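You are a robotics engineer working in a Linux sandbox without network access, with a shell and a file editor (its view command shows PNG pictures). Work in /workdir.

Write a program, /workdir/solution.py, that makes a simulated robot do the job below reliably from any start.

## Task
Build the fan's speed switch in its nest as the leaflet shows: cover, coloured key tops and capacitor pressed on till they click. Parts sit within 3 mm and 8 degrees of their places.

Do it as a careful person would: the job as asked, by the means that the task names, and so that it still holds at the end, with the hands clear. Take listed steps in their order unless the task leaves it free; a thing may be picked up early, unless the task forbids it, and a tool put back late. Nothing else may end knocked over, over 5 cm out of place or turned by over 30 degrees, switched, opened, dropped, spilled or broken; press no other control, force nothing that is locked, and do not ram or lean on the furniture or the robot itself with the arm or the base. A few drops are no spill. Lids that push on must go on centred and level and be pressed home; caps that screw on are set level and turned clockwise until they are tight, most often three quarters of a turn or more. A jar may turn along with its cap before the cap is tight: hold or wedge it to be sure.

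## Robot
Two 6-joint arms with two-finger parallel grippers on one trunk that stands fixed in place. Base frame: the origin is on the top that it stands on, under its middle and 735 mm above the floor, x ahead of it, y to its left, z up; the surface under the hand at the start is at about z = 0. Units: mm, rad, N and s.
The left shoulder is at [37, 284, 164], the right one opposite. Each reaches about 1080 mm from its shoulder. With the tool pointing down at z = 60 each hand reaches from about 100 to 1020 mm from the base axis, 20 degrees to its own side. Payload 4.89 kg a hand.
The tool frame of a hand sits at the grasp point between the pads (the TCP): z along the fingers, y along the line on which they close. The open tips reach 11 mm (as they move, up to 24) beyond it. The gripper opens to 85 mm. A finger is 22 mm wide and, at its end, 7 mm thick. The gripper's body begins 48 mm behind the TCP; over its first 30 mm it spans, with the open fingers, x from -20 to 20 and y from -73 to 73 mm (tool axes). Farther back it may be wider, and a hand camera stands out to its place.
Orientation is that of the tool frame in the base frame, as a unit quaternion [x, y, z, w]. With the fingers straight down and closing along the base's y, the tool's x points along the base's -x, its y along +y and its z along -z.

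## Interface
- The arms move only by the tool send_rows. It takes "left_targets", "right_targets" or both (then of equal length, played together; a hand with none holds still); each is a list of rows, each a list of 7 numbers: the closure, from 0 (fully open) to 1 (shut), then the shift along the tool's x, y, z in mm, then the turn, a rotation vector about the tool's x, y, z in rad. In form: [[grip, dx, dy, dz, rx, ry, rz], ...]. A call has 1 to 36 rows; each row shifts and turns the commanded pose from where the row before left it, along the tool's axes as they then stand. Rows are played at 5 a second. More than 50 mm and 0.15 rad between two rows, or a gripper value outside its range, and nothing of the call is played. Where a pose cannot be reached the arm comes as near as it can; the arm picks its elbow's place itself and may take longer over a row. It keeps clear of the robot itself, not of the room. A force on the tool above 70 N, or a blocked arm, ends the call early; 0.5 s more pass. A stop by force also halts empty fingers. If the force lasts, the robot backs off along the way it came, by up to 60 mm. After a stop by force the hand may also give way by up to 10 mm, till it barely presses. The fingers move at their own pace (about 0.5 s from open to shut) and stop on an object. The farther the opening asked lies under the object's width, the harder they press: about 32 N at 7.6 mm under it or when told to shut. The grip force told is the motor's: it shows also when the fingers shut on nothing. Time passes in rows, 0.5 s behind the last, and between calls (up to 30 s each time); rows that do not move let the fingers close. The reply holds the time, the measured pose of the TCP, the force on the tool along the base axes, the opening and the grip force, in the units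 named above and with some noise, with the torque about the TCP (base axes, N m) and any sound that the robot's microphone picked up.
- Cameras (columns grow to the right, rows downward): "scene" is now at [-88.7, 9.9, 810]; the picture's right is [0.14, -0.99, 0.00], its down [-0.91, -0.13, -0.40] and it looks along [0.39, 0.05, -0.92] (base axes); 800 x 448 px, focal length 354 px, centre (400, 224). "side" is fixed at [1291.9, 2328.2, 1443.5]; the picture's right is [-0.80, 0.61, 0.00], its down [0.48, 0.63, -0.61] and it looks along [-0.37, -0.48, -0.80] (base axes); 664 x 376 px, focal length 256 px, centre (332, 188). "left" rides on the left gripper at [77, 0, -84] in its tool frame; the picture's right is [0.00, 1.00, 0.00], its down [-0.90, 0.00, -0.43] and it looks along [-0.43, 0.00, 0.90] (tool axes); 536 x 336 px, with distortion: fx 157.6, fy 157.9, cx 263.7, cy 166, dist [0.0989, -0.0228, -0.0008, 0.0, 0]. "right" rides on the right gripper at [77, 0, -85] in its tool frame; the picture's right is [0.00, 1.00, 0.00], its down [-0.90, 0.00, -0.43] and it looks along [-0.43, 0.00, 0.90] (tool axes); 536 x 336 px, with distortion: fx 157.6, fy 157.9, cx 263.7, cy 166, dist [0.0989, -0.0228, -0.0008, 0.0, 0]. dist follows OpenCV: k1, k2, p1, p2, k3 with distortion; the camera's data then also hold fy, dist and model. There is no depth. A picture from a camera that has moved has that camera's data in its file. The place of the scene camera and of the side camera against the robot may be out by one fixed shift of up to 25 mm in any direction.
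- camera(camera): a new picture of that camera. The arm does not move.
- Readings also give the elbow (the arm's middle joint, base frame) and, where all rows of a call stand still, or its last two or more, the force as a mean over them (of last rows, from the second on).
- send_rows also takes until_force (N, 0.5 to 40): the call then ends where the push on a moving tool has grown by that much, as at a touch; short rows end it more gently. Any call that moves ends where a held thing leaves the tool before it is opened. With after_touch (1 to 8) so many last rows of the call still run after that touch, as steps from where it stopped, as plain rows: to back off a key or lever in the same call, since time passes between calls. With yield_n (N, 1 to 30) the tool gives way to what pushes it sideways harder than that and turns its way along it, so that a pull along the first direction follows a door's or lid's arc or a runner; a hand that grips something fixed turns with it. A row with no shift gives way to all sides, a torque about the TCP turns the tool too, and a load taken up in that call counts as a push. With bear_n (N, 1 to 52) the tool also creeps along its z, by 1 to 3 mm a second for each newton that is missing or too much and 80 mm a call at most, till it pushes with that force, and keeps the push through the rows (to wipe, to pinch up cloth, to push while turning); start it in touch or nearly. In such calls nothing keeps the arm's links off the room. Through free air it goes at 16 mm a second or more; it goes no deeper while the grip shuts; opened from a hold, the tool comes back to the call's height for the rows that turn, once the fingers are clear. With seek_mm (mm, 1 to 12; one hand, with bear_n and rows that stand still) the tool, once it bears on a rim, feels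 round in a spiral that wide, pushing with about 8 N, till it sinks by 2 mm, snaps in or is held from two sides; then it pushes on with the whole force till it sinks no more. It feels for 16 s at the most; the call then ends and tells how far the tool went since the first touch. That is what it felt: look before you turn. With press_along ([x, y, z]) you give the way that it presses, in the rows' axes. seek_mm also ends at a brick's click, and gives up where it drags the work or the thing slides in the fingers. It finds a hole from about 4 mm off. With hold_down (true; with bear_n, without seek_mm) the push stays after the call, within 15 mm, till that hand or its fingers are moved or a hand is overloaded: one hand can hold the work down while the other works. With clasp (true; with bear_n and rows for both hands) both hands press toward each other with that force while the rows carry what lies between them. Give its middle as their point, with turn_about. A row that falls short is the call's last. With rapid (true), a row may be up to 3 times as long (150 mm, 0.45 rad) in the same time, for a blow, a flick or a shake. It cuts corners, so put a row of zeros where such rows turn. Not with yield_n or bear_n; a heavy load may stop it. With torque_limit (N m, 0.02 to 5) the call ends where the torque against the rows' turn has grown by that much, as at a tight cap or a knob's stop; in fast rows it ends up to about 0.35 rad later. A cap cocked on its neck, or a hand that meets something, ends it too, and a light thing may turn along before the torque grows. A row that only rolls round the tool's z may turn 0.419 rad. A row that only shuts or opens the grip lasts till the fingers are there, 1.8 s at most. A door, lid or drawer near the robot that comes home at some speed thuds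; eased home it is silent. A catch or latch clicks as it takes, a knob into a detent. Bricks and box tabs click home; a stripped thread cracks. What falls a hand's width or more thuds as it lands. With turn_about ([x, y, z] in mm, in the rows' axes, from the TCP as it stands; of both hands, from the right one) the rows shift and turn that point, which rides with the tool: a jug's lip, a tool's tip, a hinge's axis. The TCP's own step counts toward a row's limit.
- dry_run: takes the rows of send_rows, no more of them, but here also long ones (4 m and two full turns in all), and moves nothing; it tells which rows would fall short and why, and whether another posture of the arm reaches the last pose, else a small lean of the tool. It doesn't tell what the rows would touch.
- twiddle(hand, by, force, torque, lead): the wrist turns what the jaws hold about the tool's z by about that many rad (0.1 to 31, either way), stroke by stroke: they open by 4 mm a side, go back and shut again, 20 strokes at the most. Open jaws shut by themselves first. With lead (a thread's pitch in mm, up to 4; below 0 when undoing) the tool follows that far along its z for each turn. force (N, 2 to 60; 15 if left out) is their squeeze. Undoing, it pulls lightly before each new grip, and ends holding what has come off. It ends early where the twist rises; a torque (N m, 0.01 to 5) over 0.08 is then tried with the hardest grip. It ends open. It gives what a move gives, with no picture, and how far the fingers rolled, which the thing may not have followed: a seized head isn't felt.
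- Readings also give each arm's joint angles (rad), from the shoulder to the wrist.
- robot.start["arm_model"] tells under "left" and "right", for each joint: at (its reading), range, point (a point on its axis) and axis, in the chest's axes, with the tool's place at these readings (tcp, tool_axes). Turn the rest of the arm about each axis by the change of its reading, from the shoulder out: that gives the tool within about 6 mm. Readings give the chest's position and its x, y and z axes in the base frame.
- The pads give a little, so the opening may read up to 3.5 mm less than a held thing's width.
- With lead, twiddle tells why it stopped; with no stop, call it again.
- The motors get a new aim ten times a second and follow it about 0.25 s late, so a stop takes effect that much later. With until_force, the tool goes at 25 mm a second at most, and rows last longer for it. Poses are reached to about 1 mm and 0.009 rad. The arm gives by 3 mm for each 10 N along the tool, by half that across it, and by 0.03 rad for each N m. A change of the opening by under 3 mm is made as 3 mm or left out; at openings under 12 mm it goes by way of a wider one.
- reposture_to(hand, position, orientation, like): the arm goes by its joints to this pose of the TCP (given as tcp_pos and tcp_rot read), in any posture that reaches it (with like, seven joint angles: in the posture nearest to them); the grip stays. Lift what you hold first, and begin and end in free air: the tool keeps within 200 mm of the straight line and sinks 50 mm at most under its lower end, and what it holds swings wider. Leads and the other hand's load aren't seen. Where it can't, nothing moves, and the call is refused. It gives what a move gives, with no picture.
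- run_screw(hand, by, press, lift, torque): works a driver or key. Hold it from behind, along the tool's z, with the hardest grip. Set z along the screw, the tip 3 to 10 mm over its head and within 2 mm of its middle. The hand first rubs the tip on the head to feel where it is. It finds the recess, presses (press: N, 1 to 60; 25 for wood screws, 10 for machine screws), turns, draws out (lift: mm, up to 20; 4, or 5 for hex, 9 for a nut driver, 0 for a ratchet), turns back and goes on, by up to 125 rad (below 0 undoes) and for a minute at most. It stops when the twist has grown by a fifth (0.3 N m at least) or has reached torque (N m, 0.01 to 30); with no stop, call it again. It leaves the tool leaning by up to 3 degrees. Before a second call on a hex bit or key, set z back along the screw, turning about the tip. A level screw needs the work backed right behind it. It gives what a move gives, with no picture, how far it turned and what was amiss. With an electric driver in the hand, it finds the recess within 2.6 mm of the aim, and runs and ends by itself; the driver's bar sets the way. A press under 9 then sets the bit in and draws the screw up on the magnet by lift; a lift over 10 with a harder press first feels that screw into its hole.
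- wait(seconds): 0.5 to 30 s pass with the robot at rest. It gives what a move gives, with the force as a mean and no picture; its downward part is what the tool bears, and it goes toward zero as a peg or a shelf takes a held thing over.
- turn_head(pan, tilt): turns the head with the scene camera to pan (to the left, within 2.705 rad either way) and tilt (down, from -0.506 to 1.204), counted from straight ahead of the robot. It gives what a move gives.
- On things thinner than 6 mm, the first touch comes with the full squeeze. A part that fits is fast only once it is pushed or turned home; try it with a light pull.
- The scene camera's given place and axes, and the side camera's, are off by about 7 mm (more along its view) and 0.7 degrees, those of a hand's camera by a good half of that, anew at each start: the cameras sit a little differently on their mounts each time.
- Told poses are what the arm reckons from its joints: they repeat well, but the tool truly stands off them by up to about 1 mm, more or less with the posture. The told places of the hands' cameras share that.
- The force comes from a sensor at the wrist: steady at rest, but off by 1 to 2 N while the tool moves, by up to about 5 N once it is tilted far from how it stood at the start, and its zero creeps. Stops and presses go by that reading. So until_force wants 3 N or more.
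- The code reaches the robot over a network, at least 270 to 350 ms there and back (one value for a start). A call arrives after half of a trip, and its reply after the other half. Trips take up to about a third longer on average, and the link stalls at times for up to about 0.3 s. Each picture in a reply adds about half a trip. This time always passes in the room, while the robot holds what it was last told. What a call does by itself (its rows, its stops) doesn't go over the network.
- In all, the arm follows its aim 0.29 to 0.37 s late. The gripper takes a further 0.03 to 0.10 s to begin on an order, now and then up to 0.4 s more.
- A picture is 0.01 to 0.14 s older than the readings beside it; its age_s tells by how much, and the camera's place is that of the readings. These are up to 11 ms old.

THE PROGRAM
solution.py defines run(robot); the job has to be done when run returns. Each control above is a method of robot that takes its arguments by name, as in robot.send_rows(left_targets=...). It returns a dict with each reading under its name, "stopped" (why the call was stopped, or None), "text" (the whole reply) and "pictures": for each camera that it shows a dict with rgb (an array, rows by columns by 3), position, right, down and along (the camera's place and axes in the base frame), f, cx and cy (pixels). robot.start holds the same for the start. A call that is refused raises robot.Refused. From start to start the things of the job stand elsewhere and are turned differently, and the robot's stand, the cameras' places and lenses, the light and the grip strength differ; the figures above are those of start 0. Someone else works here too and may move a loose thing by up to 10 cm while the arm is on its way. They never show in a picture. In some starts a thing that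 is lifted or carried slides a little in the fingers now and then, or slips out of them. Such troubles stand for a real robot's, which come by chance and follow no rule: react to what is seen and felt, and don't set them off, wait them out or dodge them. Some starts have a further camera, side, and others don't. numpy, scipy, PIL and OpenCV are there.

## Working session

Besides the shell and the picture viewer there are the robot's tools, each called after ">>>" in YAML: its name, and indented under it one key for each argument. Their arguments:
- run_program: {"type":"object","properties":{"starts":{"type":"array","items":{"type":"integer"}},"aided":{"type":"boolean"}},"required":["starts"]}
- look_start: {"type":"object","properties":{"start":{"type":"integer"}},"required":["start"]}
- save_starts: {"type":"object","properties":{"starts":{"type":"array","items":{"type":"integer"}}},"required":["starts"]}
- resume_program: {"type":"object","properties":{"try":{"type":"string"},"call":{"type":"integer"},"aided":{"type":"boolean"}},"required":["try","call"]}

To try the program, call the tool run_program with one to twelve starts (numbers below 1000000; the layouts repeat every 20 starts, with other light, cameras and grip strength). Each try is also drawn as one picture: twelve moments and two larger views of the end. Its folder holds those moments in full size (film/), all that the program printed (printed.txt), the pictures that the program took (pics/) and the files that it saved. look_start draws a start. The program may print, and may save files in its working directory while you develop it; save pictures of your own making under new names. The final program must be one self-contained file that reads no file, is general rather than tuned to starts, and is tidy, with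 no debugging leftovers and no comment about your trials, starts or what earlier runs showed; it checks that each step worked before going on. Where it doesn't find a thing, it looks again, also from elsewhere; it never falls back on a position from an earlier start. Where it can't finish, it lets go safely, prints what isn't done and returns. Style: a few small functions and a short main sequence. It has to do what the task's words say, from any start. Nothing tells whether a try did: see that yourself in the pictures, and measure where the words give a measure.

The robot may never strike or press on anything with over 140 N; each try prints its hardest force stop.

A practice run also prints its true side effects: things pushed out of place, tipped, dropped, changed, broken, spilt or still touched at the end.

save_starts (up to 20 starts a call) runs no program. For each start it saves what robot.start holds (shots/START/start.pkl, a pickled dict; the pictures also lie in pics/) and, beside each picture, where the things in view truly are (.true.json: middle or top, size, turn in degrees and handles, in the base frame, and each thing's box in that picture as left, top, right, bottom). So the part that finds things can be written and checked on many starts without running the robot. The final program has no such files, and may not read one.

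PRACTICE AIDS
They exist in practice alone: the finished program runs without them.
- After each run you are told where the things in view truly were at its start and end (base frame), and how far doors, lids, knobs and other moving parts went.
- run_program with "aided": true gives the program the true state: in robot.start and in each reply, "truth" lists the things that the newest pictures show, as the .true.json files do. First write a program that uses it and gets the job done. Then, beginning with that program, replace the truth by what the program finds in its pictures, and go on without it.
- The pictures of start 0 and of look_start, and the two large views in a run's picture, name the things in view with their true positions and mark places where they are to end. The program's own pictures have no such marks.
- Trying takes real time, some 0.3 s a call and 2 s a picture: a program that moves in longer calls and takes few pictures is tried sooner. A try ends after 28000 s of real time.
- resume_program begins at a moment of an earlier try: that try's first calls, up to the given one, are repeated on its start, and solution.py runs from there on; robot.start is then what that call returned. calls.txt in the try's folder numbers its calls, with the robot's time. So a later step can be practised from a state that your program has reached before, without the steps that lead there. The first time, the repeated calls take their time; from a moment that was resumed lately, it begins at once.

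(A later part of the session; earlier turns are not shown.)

View /workdir/tmp/m0.png

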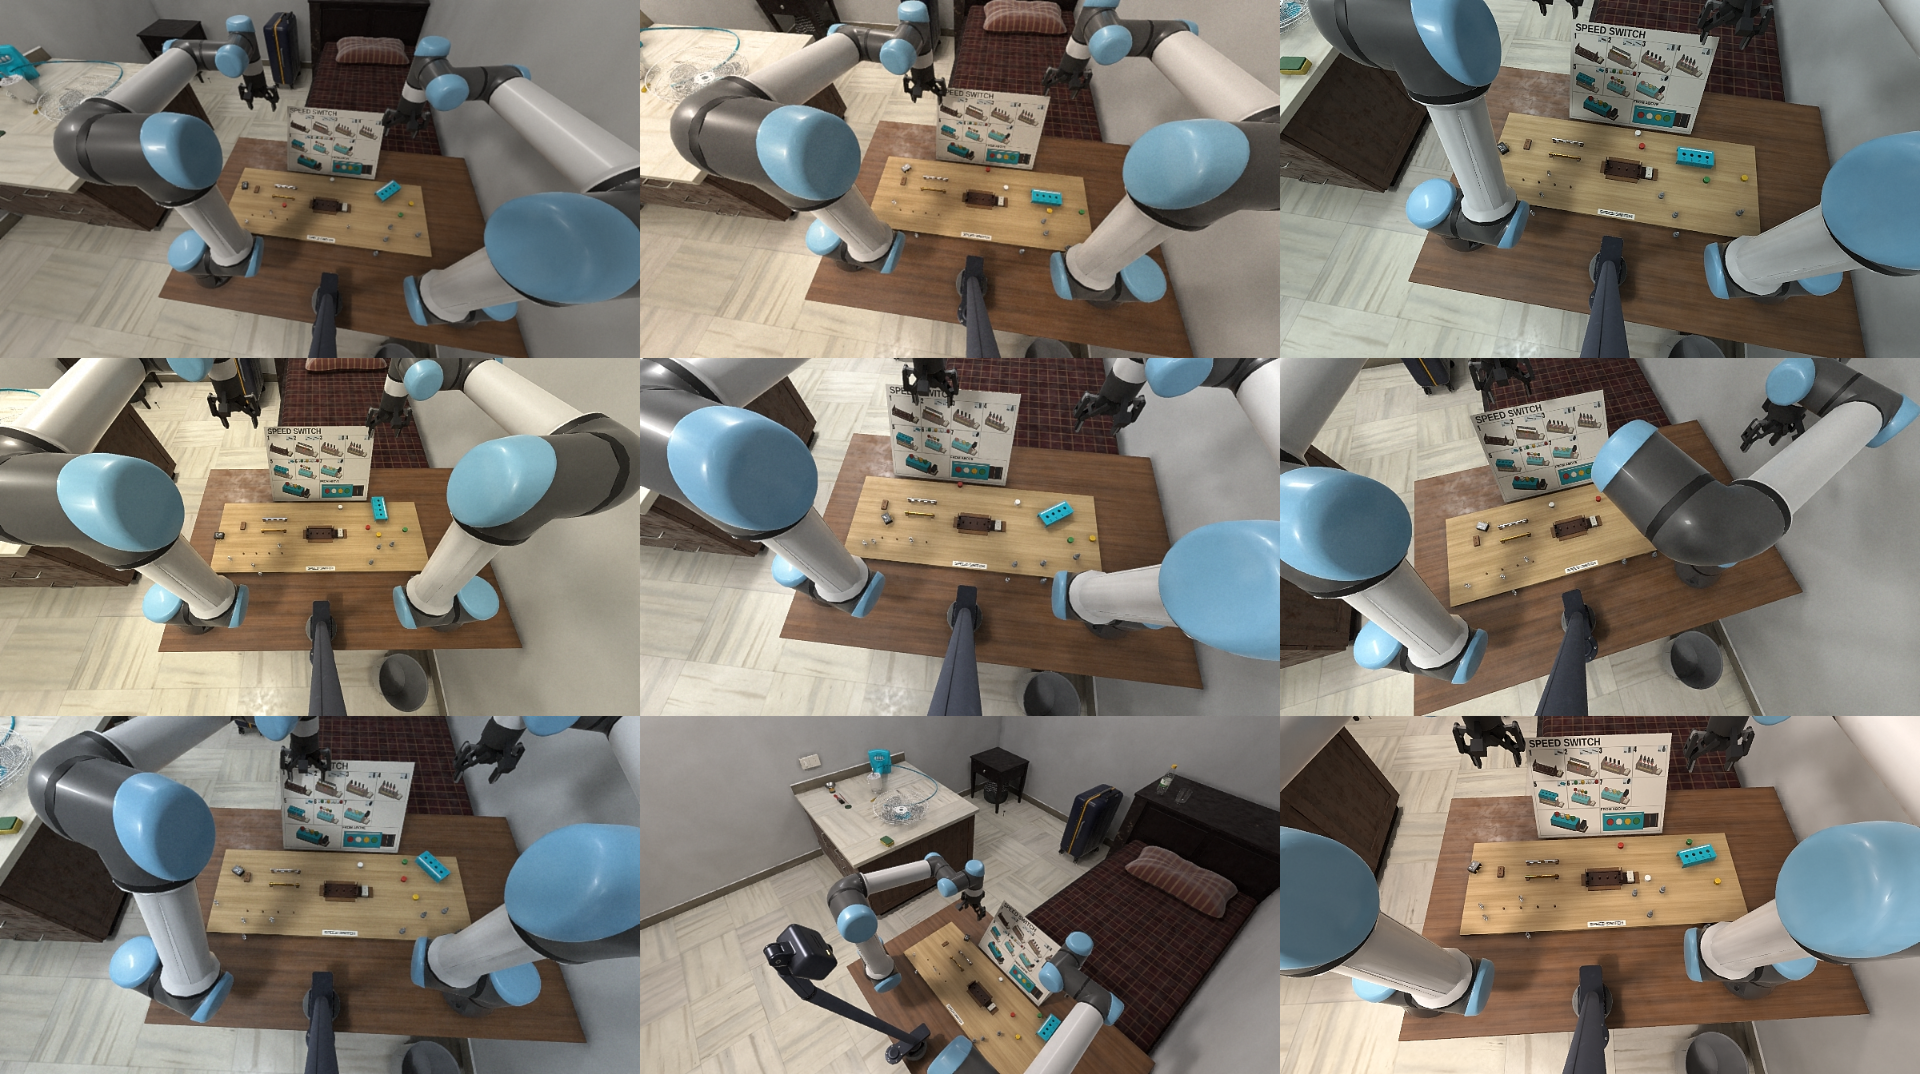

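View /workdir/tmp/m1.png

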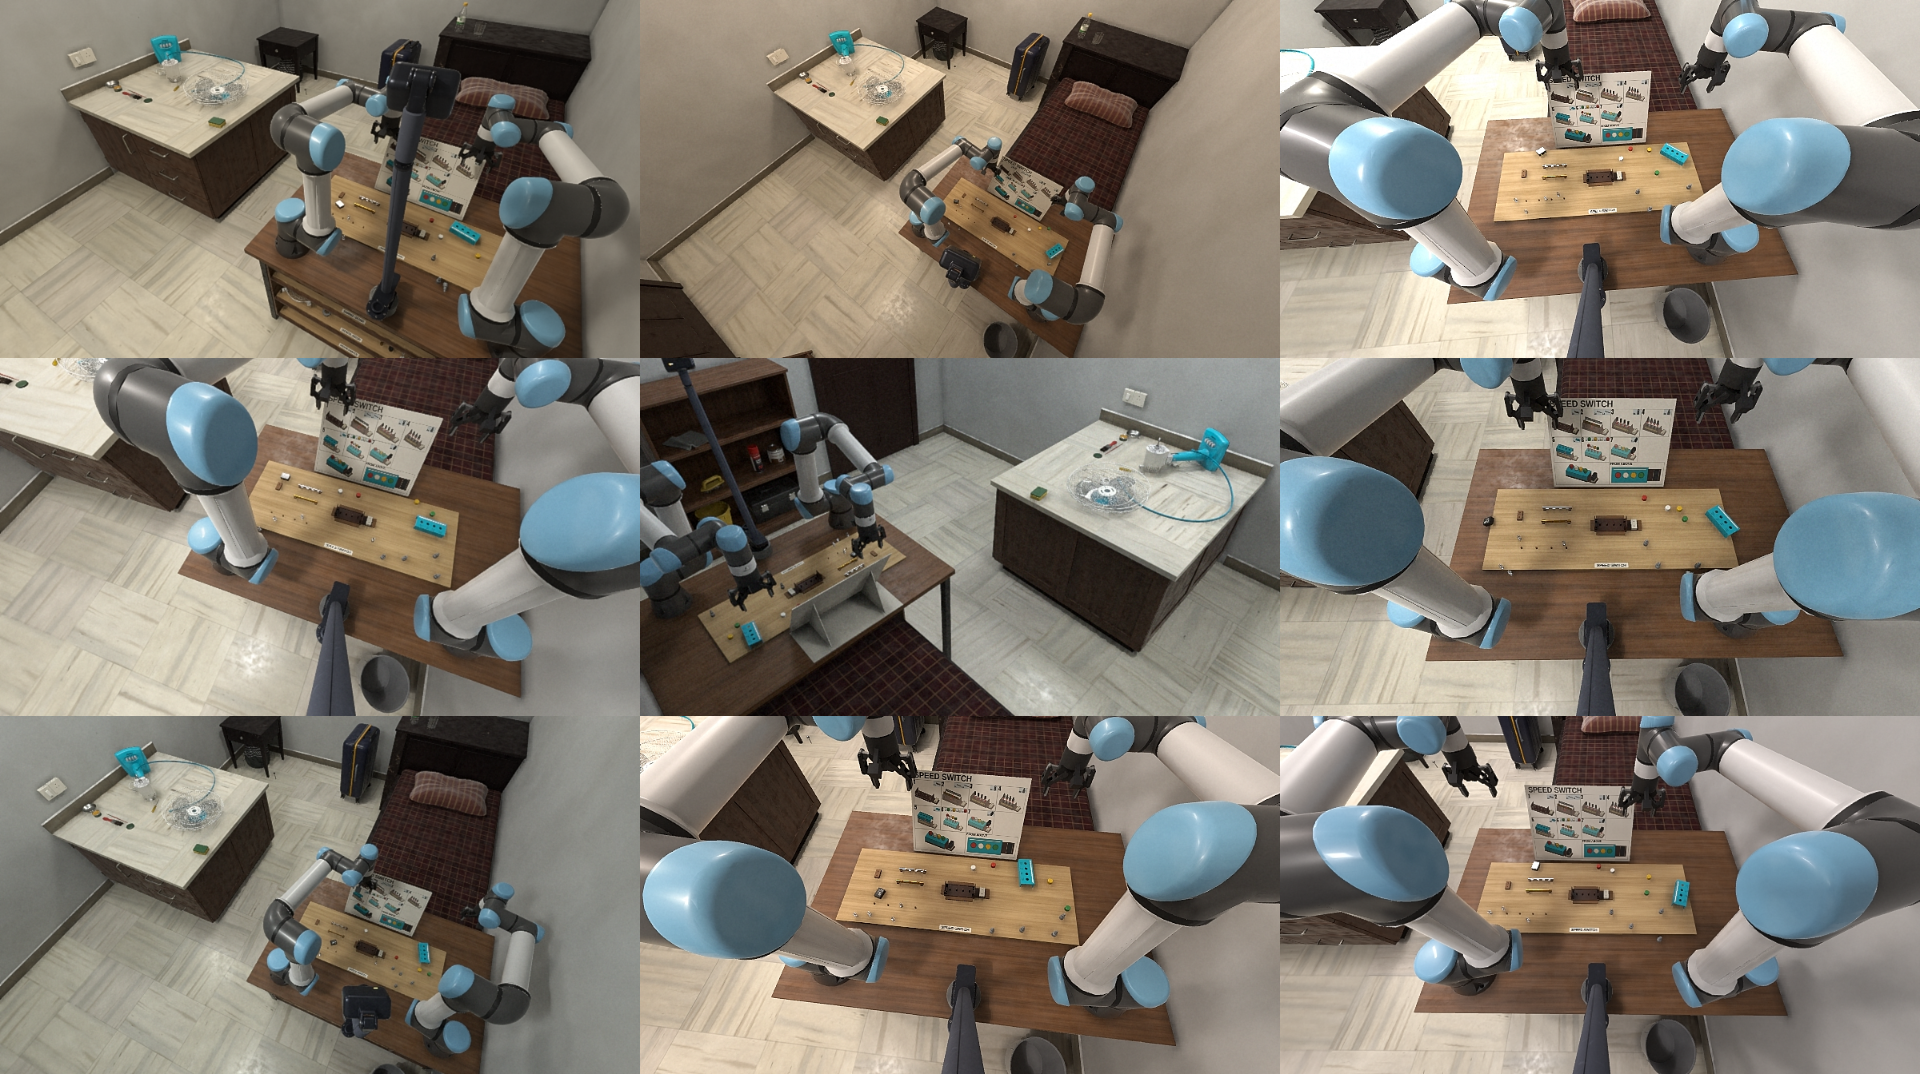

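```bash
cd /workdir; cat > tmp/lib0.py <<'E'
import numpy as np, cv2, pickle, time
from scipy.spatial.transform import Rotation as Rot
DOWN = np.diag([-1.0, 1.0, -1.0])
def down(yaw=0.0, pitch=0.0):
    return Rot.from_euler('z', yaw, degrees=True).as_matrix() @ DOWN @ Rot.from_euler('y', pitch, degrees=True).as_matrix()
class Arm:
    def __init__(s, robot, name):
        s.robot, s.name, s.grip = robot, name, 0.0
        s.take(robot.start)
    def take(s, r):
        s.r = r
        s.p = np.array(r[s.name+'_tcp_pos'], float)
        s.R = Rot.from_quat(r[s.name+'_tcp_rot']).as_matrix()
        s.f = np.array(r[s.name+'_ft_force'], float)
        s.gap = r[s.name+'_finger_gap']
        return r
    def send(s, rows, **kw):
        return s.take(s.robot.send_rows(**{s.name+'_targets': [[float(x) for x in r] for r in rows]}, **kw))
    def rows(s, p, R, step=40, turn=0.14, p0=None, R0=None):
        p0 = s.p if p0 is None else p0; R0 = s.R if R0 is None else R0
        rv = Rot.from_matrix(R0.T @ R).as_rotvec()
        n = int(max(1, np.ceil(np.linalg.norm(p-p0)/step), np.ceil(np.linalg.norm(rv)/turn)))
        out = []
        for i in range(n):
            Ri = R0 @ Rot.from_rotvec(rv*i/n).as_matrix()
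            out.append([s.grip, *(Ri.T @ (p-p0)/n), *(rv/n)])
        return out
    def go(s, p, R=None, step=40, **kw):
        R = s.R if R is None else R
        rows = s.rows(np.array(p, float), R, step)
        for i in range(0, len(rows), 36):
            r = s.send(rows[i:i+36], **kw)
            if r['stopped']: print('STOP', r['stopped']); break
        return r
    def jaws(s, g):
        s.grip = g
        return s.send([[g,0,0,0,0,0,0]])
    def look(s, tag=None):
        r = s.robot.camera(camera=s.name)
        pic = r['pictures'][s.name]
        if tag: pickle.dump(dict(pic=pic, r={k:v for k,v in r.items() if k!='pictures'}, p=s.p, R=s.R), open(tag+'.pkl','wb')); cv2.imwrite(tag+'.png', pic['rgb'][:,:,::-1])
        return pic
E
cat tmp/lib0.py > solution.py; cat >> solution.py <<'E'
def run(robot):
    L, R = Arm(robot,'left'), Arm(robot,'right')
    r = L.go([380,250,330], down()); print(r['text'], list(r.keys()), r['pictures'].keys())
    r = R.go([380,-250,330], down())
    t=time.time(); R.look('r_over'); print(time.time()-t)
    r = robot.camera(camera='left'); print(r['text'], list(r.keys()))
    L.look('l_over')
    # leaflet
    for i,(y,z,x) in enumerate([(-120,130,480),(-120,220,530),(-10,130,480),(-10,220,530),(90,130,480),(90,220,530)]):
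        if i==0: R.go([420,-200,250], down(0,0))
        if i==2: L.go([380,380,330], down())
        r=R.go([x,y,z+60], down(0,-25)); R.look(f'leaf{i}'); print(R.p, R.R[:,2], r['t'])
    R.go([380,-20,200], down())
    for i,(yaw) in enumerate([0,-90,-180+1,90]):
        if i==3: R.go([310,-20,150], down(0))
        a=np.radians(yaw)
        r=R.go([310+25*np.cos(a),-20+25*np.sin(a),75], down(yaw)); R.look(f'hous{i}'); print(R.p, r['t'], r['right_joint angles'])
    R.go([310,-20,150], down(0))
    R.go([360,-296,150], down(0)); R.go([370,-296,70], down(0)); R.look('cover')
    R.go([290,-172,90], down(0)); R.go([290,-172,60], down(0)); R.look('plunger')
    R.go([380,-250,250], down(0))
    L.go([360,190,150], down(0)); L.go([360,190,60], down(0)); L.look('strip0')
    L.go([420,190,60], down(0)); L.look('strip1')
    L.go([430,305,60], down(0)); L.look('cap0')
    L.go([392,345,60], down(90)); L.look('cap1')
    L.go([392,265,60], down(-90)); L.look('cap2')
    L.go([300,300,120], down(0)); L.go([250,300,70], down(0)); L.look('spring'); print(L.r['text'])
E
```

```text
(no output)
```

>>> run_program:
  starts: [0]
  aided: true

```text
start 0: the program ran to its end; ended at 83 s after 51 calls; force stops 0; side effects: none; picture: runs/002_start0/film.png
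truly, at the start (base frame, mm): latch bar middle [380.0, 190.0, 19.0], turned -90.0 degrees; contact strip middle [325.0, 190.0, 19.0], turned -90.0 degrees; key plunger middle [250.0, -172.0, 29.0], turned 89.0 degrees; key plunger middle [192.0, -260.0, 29.0], turned 62.0 degrees; key plunger middle [133.0, -248.0, 17.0], turned 116.0 degrees; key plunger middle [198.0, -384.0, 29.0], turned 132.0 degrees; red key top middle [459.0, -2.0, 19.0], turned -1.0 degrees; white key top middle [374.0, -89.0, 19.0], turned 12.0 degrees; yellow key top middle [402.0, -308.0, 19.0], turned -100.0 degrees; green key top middle [461.0, -220.0, 19.0], turned -9.0 degrees; switch cover middle [341.0, -296.0, 25.0], turned 78.0 degrees; run capacitor middle [392.0, 305.0, 20.0], turned 9.0 degrees; speed switch leaflet middle [586.0, -13.0, 133.0], turned -89.0 degrees; switch housing middle [310.0, -20.0, 29.0], turned -90.0 degrees; speed switch board middle [310.0, 0.0, 11.0], turned -90.0 degrees
truly, at the end (base frame, mm): latch bar middle [380.0, 190.0, 19.0], turned -90.0 degrees; contact strip middle [325.0, 190.0, 19.0], turned -90.0 degrees; key spring middle [234.0, 389.0, 24.0], turned -72.0 degrees; key plunger middle [250.0, -172.0, 29.0], turned 89.0 degrees; key spring middle [182.0, 370.0, 24.0], turned -57.0 degrees; key plunger middle [192.0, -260.0, 29.0], turned 62.0 degrees; key spring middle [246.0, 346.0, 24.0], turned -66.0 degrees; key plunger middle [133.0, -248.0, 17.0], turned 116.0 degrees; key spring middle [132.0, 220.0, 12.0], turned -159.0 degrees; key plunger middle [198.0, -384.0, 29.0], turned 132.0 degrees; red key top middle [459.0, -2.0, 19.0], turned -1.0 degrees; white key top middle [374.0, -89.0, 19.0], turned 12.0 degrees; yellow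 key top middle [402.0, -308.0, 19.0], turned -100.0 degrees; green key top middle [461.0, -220.0, 19.0], turned -9.0 degrees; switch cover middle [341.0, -296.0, 25.0], turned 78.0 degrees; run capacitor middle [392.0, 305.0, 20.0], turned 9.0 degrees

right_finger_gap: 85.3
right_finger_force: 0.0
right_joint angles: [0.094, 0.072, 0.0, 1.693, 1.765, 1.571, 0.094]
right_elbow: [90.1, -410.0, 587.9]
left joints allow a turn about the tool's z of: [3.142, -2.793]
chest position: [0.2, 0.2, 163.9]
chest axes: [[1.0, 0.0001, 0.0], [-0.0001, 1.0, 0.0], [0.0, 0.0, 1.0]]
head pan, tilt: [0.138, 1.161] ['stopped', 'text', 't', 'left_tcp_pos', 'left_tcp_rot', 'left_ft_force', 'left_wrist_torque', 'left_finger_gap', 'left_finger_force', 'left_joint angles', 'left_elbow', 'right_tcp_pos', 'right_tcp_rot', 'right_ft_force', 'right_wrist_torque', 'right_finger_gap', 'right_finger_force', 'right_joint angles', 'right_elbow', "left joints allow a turn about the tool's z of", 'chest position', 'chest axes', 'head pan, tilt', 'truth', 'pictures'] dict_keys([])
1.8161430358886719
taken ['stopped', 'text', 'taken', 'truth', 'pictures']
[ 479.6 -120.1  190.9] [ 0.42195722  0.00152117 -0.90661447] 9.2
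[ 531.  -120.1  279.4] [ 0.42195722  0.00152117 -0.90661447] 11.5
[479.3 -10.9 189.4] [ 0.42372783 -0.00108436 -0.90578891] 15.7
[530.1  -9.4 280.2] [ 0.42195322 -0.00238583 -0.90661447] 17.9
[479.8  90.7 190.8] [ 0.42371983 -0.00433943 -0.90578291] 20.3
[529.7  89.  279.1] [ 0.42192149  0.00911077 -0.90658659] 22.5
[335.5 -19.8  75. ] 27.2 [0.689, 0.187, 0.0, 2.124, 2.307, 1.573, 0.691]
[310.5 -45.3  75. ] 31.3 [0.679, 0.106, 0.0, 2.222, 2.33, 1.569, 2.248]
[298.3 -34.   74.9] 34.3 [0.719, 0.113, 0.0, 2.215, 2.33, 1.571, 3.058]
[309.8   4.7  74.3] 42.8 [0.764, 0.201, 0.0, 2.108, 2.307, 1.574, -0.803]
t: 81.9
left_tcp_pos: [252.4, 300.0, 73.8]
left_tcp_rot: [-0.001, 1.0, 0.001, -0.001]
left_ft_force: [0.0, 0.2, 0.2]
left_wrist_torque: [-0.04, 0.01, 0.04]
left_finger_gap: 85.3
left_finger_force: 0.0
left_joint angles: [-0.073, -0.67, 0.0, 2.721, 2.049, 1.573, -0.072]
left_elbow: [-203.0, 394.0, 497.0]
left hand out of reach, approached as far as the arm can: row 2 (row 2: the arm would meet the robot's body; short by 4.0 mm and 0.0 rad)
right_tcp_pos: [379.5, -249.9, 249.4]
right_tcp_rot: [-0.001, 1.0, 0.002, -0.001]
right_ft_force: [0.0, -0.1, -0.5]
right_wrist_torque: [0.01, 0.02, -0.01]
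right_finger_gap: 85.3
right_finger_force: 0.1
right_joint angles: [0.106, -0.36, 0.0, 2.11, 1.749, 1.567, 0.106]
right_elbow: [-89.0, -428.9, 562.1]
left joints allow a turn about the tool's z of: [2.967, -3.142]
chest position: [0.2, 0.2, 163.9]
chest axes: [[1.0, 0.0, 0.0], [0.0, 1.0, 0.0], [0.0, 0.0, 1.0]]
head pan, tilt: [0.138, 1.161]
```

```bash
cd /workdir; ls . runs/002_start0 runs/002_start0/*/ | head -120; cat runs/002_start0/calls.txt | head -20; cat > tmp/mont.py <<'E'
import cv2,numpy as np,sys
# mont.py out cols scale [crop x0,y0,x1,y1|-] [rot] files...
out,cols,sc,crop,rot=sys.argv[1],int(sys.argv[2]),float(sys.argv[3]),sys.argv[4],int(sys.argv[5])
ims=[]
for f in sys.argv[6:]:
    im=cv2.imread(f)
    if crop!='-':
        x0,y0,x1,y1=map(int,crop.split(',')); im=im[y0:y1,x0:x1]
    if rot: im=im[::-1,::-1]
    im=cv2.resize(im,None,fx=sc,fy=sc,interpolation=cv2.INTER_CUBIC if sc>1 else cv2.INTER_AREA)
    cv2.putText(im,f.split('/')[-1][:-4],(3,14),0,0.5,(0,255,255),1)
    ims.append(im)
while len(ims)%cols: ims.append(ims[0]*0)
cv2.imwrite(out,np.vstack([np.hstack(ims[i:i+cols]) for i in range(0,len(ims),cols)]))
E
```

```text
.:
pics
runs
shots
solution.py
start0
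tmp

runs/002_start0:
calls.txt
cap0.pkl
cap0.png
cap1.pkl
cap1.png
cap2.pkl
cap2.png
cover.pkl
cover.png
film
film.png
hous0.pkl
hous0.png
hous1.pkl
hous1.png
hous2.pkl
hous2.png
hous3.pkl
hous3.png
l_over.pkl
l_over.png
leaf0.pkl
leaf0.png
leaf1.pkl
leaf1.png
leaf2.pkl
leaf2.png
leaf3.pkl
leaf3.png
leaf4.pkl
leaf4.png
leaf5.pkl
leaf5.png
pics
plunger.pkl
plunger.png
printed.txt
r_over.pkl
r_over.png
solution.py
spring.pkl
spring.png
strip0.pkl
strip0.png
strip1.pkl
strip1.png

runs/002_start0/film/:
00_0s.png
01_5s.png
02_12s.png
03_23s.png
04_31s.png
05_39s.png
06_47s.png
07_54s.png
08_60s.png
09_74s.png
10_80s.png
11_83s.png

runs/002_start0/pics/:
000_left.json
000_left.png
000_right.json
000_right.png
000_scene.json
000_scene.png
000_side.json
000_side.png
003_right.json
003_right.png
004_left.json
004_left.png
006_left.json
006_left.png
009_right.json
009_right.png
012_right.json
012_right.png
015_right.json
015_right.png
018_right.json
018_right.png
020_right.json
020_right.png
022_right.json
022_right.png
026_right.json
026_right.png
029_right.json
029_right.png
031_right.json
031_right.png
035_right.json
035_right.png
040_right.json
040_right.png
044_right.json
044_right.png
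049_left.json
049_left.png
051_left.json
051_left.png
054_left.json
054_left.png
056_left.json
056_left.png
059_left.json
059_left.png
063_left.json
1 2.2 s send_rows
2 4.2 s send_rows
3 4.5 s camera
4 5.0 s camera
5 5.5 s camera
6 7.4 s send_rows
7 9.2 s send_rows
8 9.6 s camera
9 11.5 s send_rows
10 11.9 s camera
11 13.9 s send_rows
12 15.7 s send_rows
13 16.1 s camera
14 17.9 s send_rows
15 18.3 s camera
16 20.3 s send_rows
17 20.7 s camera
18 22.5 s send_rows
19 22.9 s camera
20 25.4 s send_rows
```

```bash
cd /workdir; R=runs/002_start0; python3 tmp/mont.py tmp/a.png 2 1.8 - 1 $R/leaf0.png $R/leaf1.png $R/leaf4.png $R/leaf5.png;  python3 tmp/mont.py tmp/b.png 2 3 118,40,418,240 1 $R/hous?.png
```

```text
(no output)
```

View /workdir/tmp/a.png

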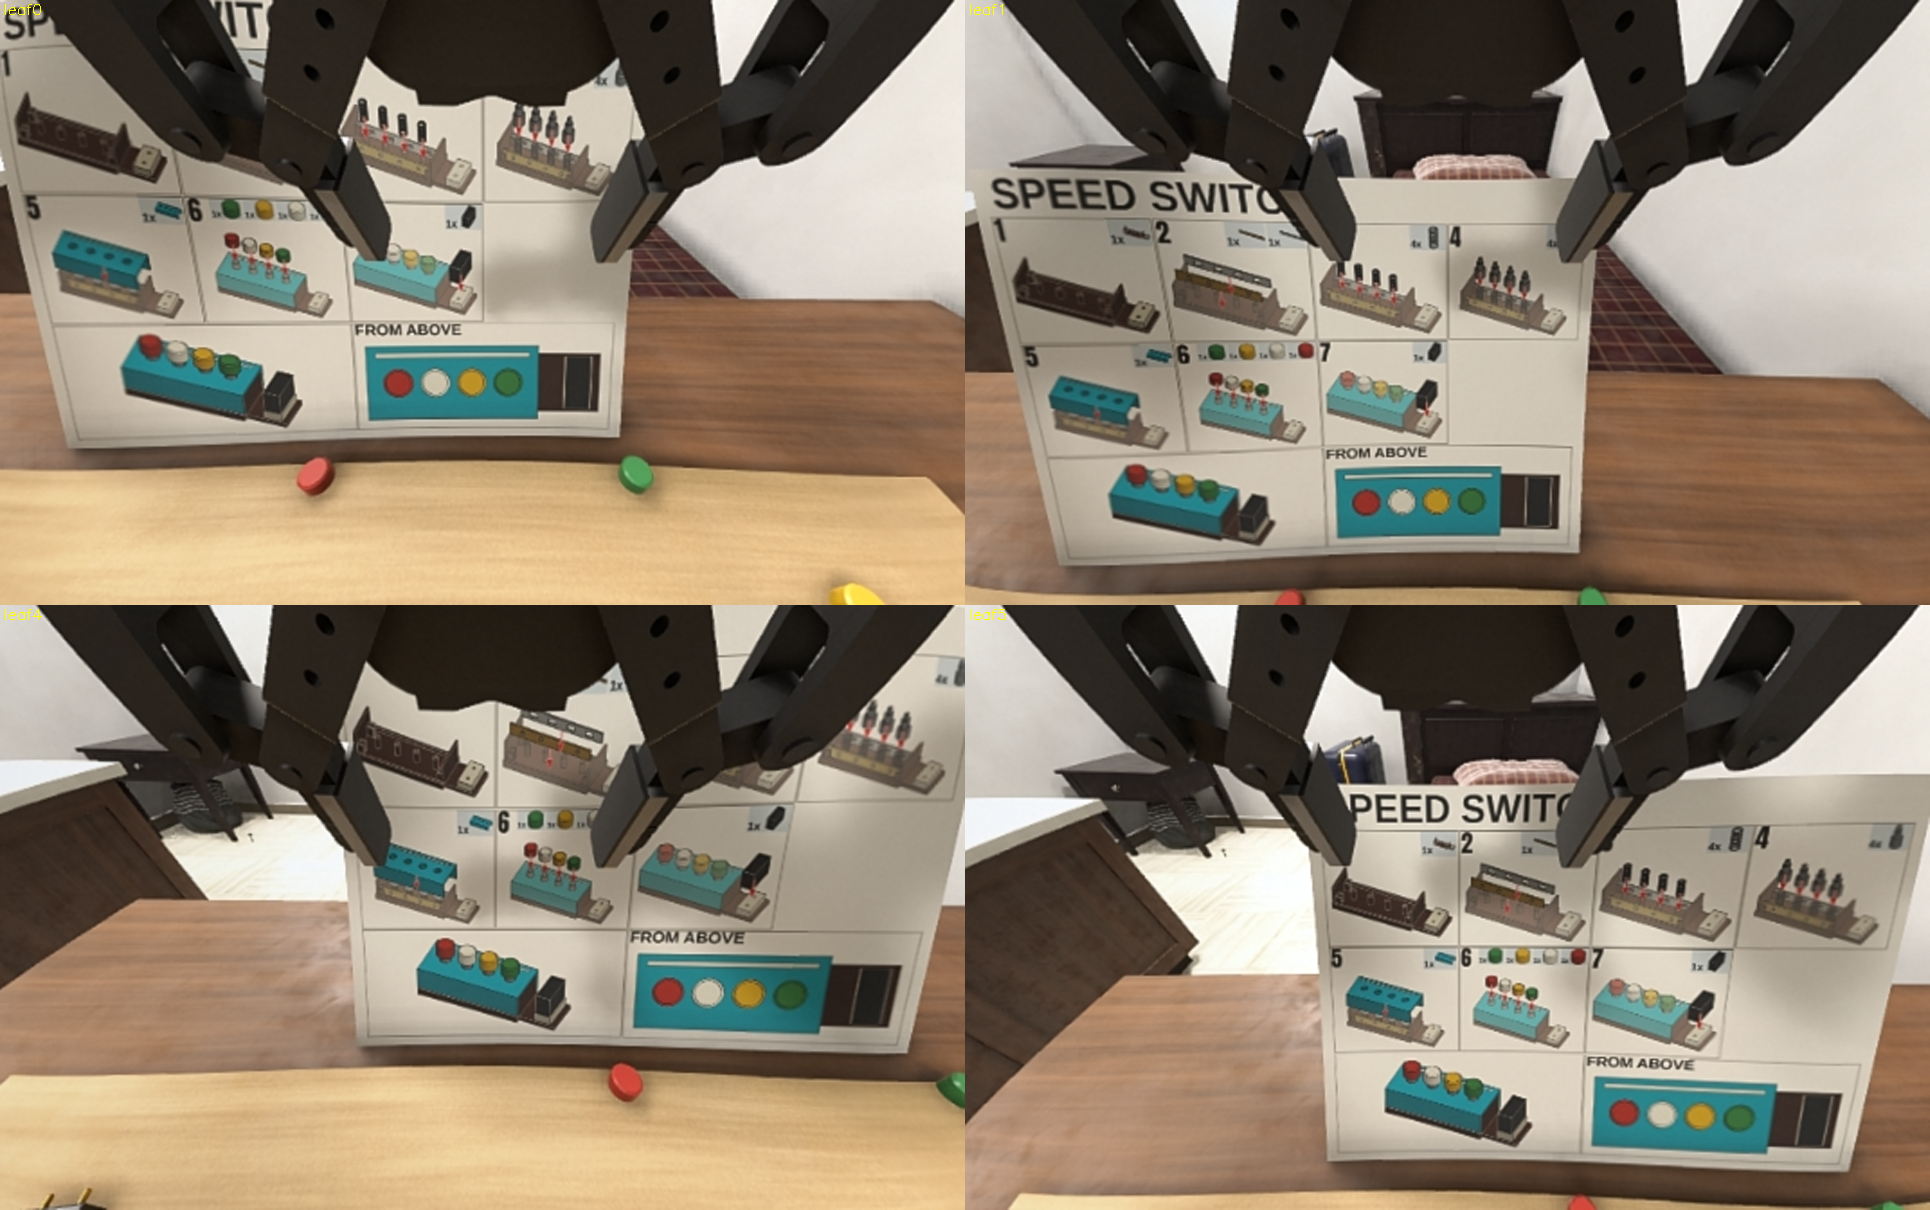

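View /workdir/tmp/b.png

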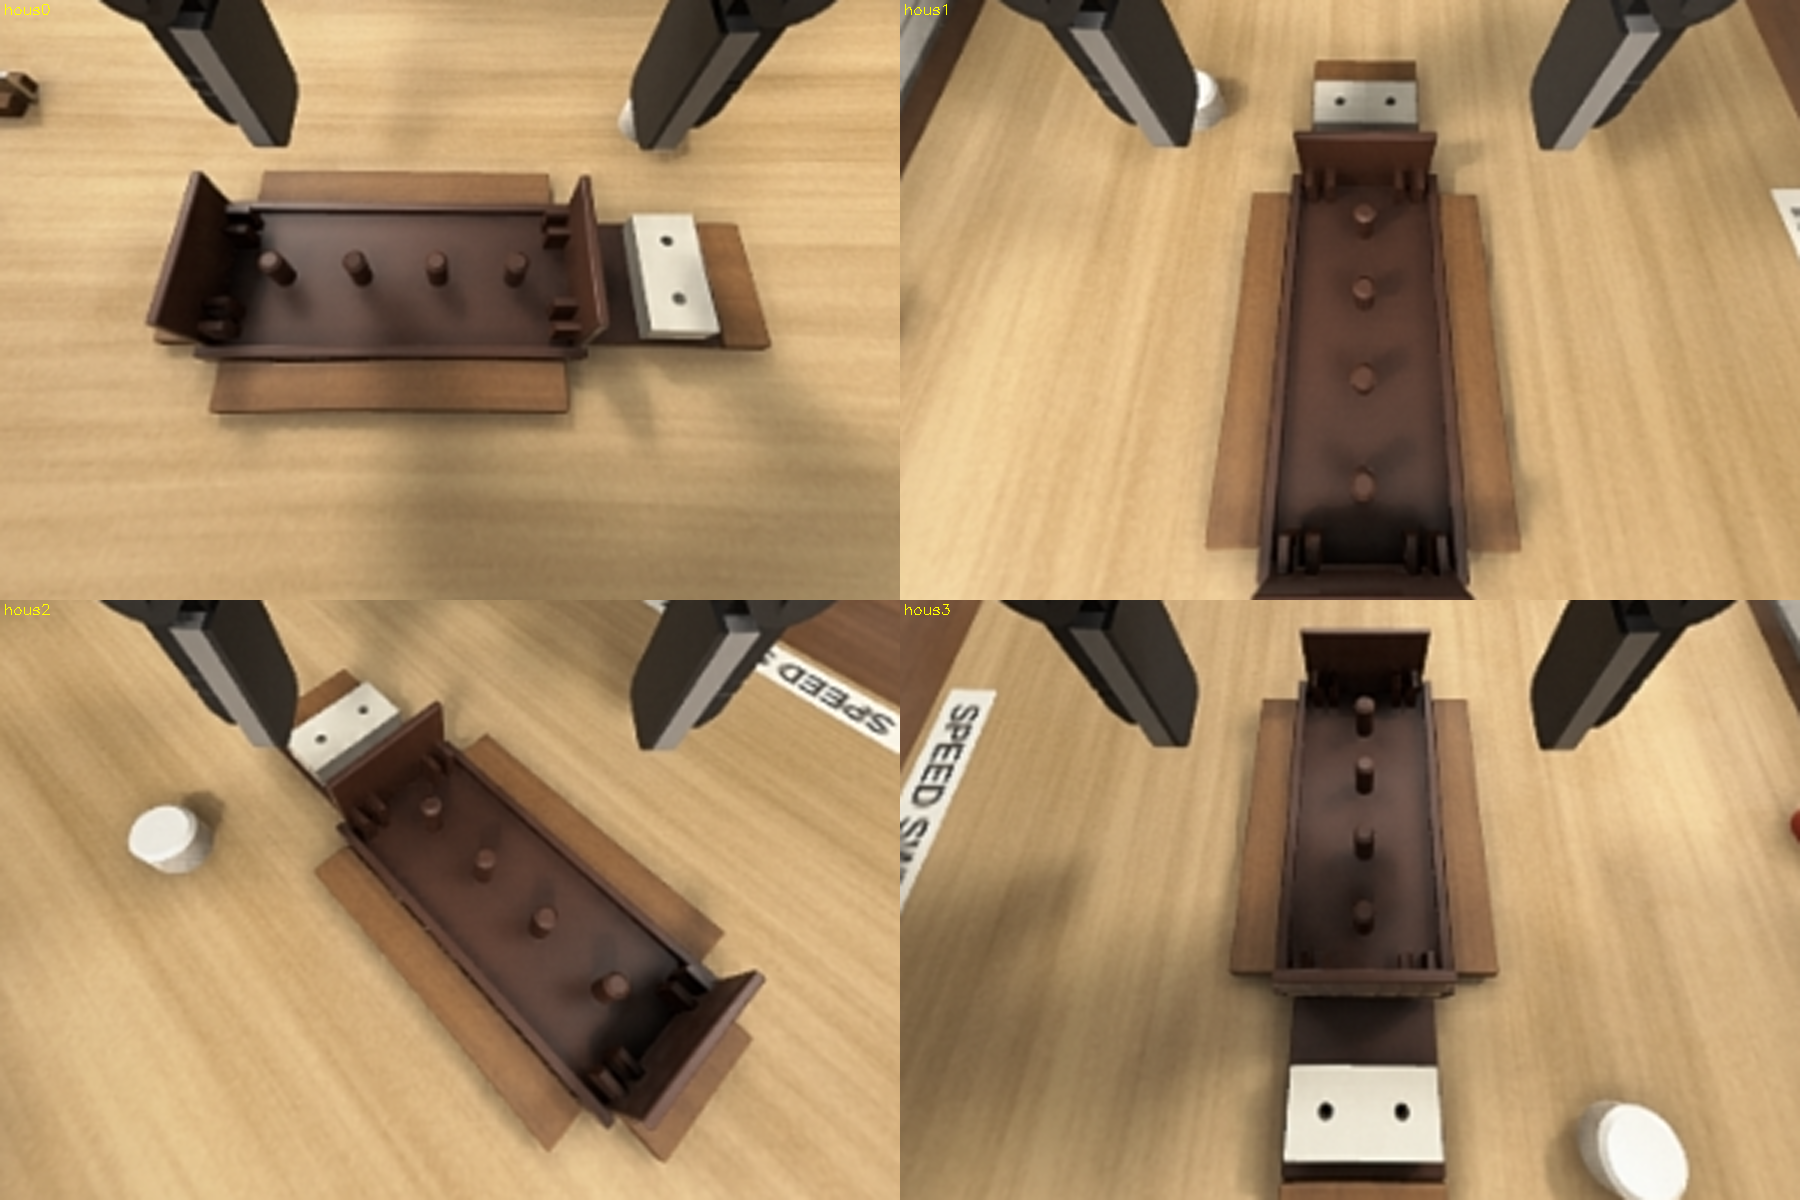

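```bash
cd /workdir; R=runs/002_start0; python3 tmp/mont.py tmp/b.png 2 3 118,70,418,240 1 $R/cover.png $R/plunger.png $R/strip0.png $R/strip1.png $R/cap0.png $R/cap1.png  $R/cap2.png $R/spring.png;  python3 tmp/mont.py tmp/a.png 2 1.7 - 1 $R/l_over.png $R/r_over.png
```

```text
(no output)
```

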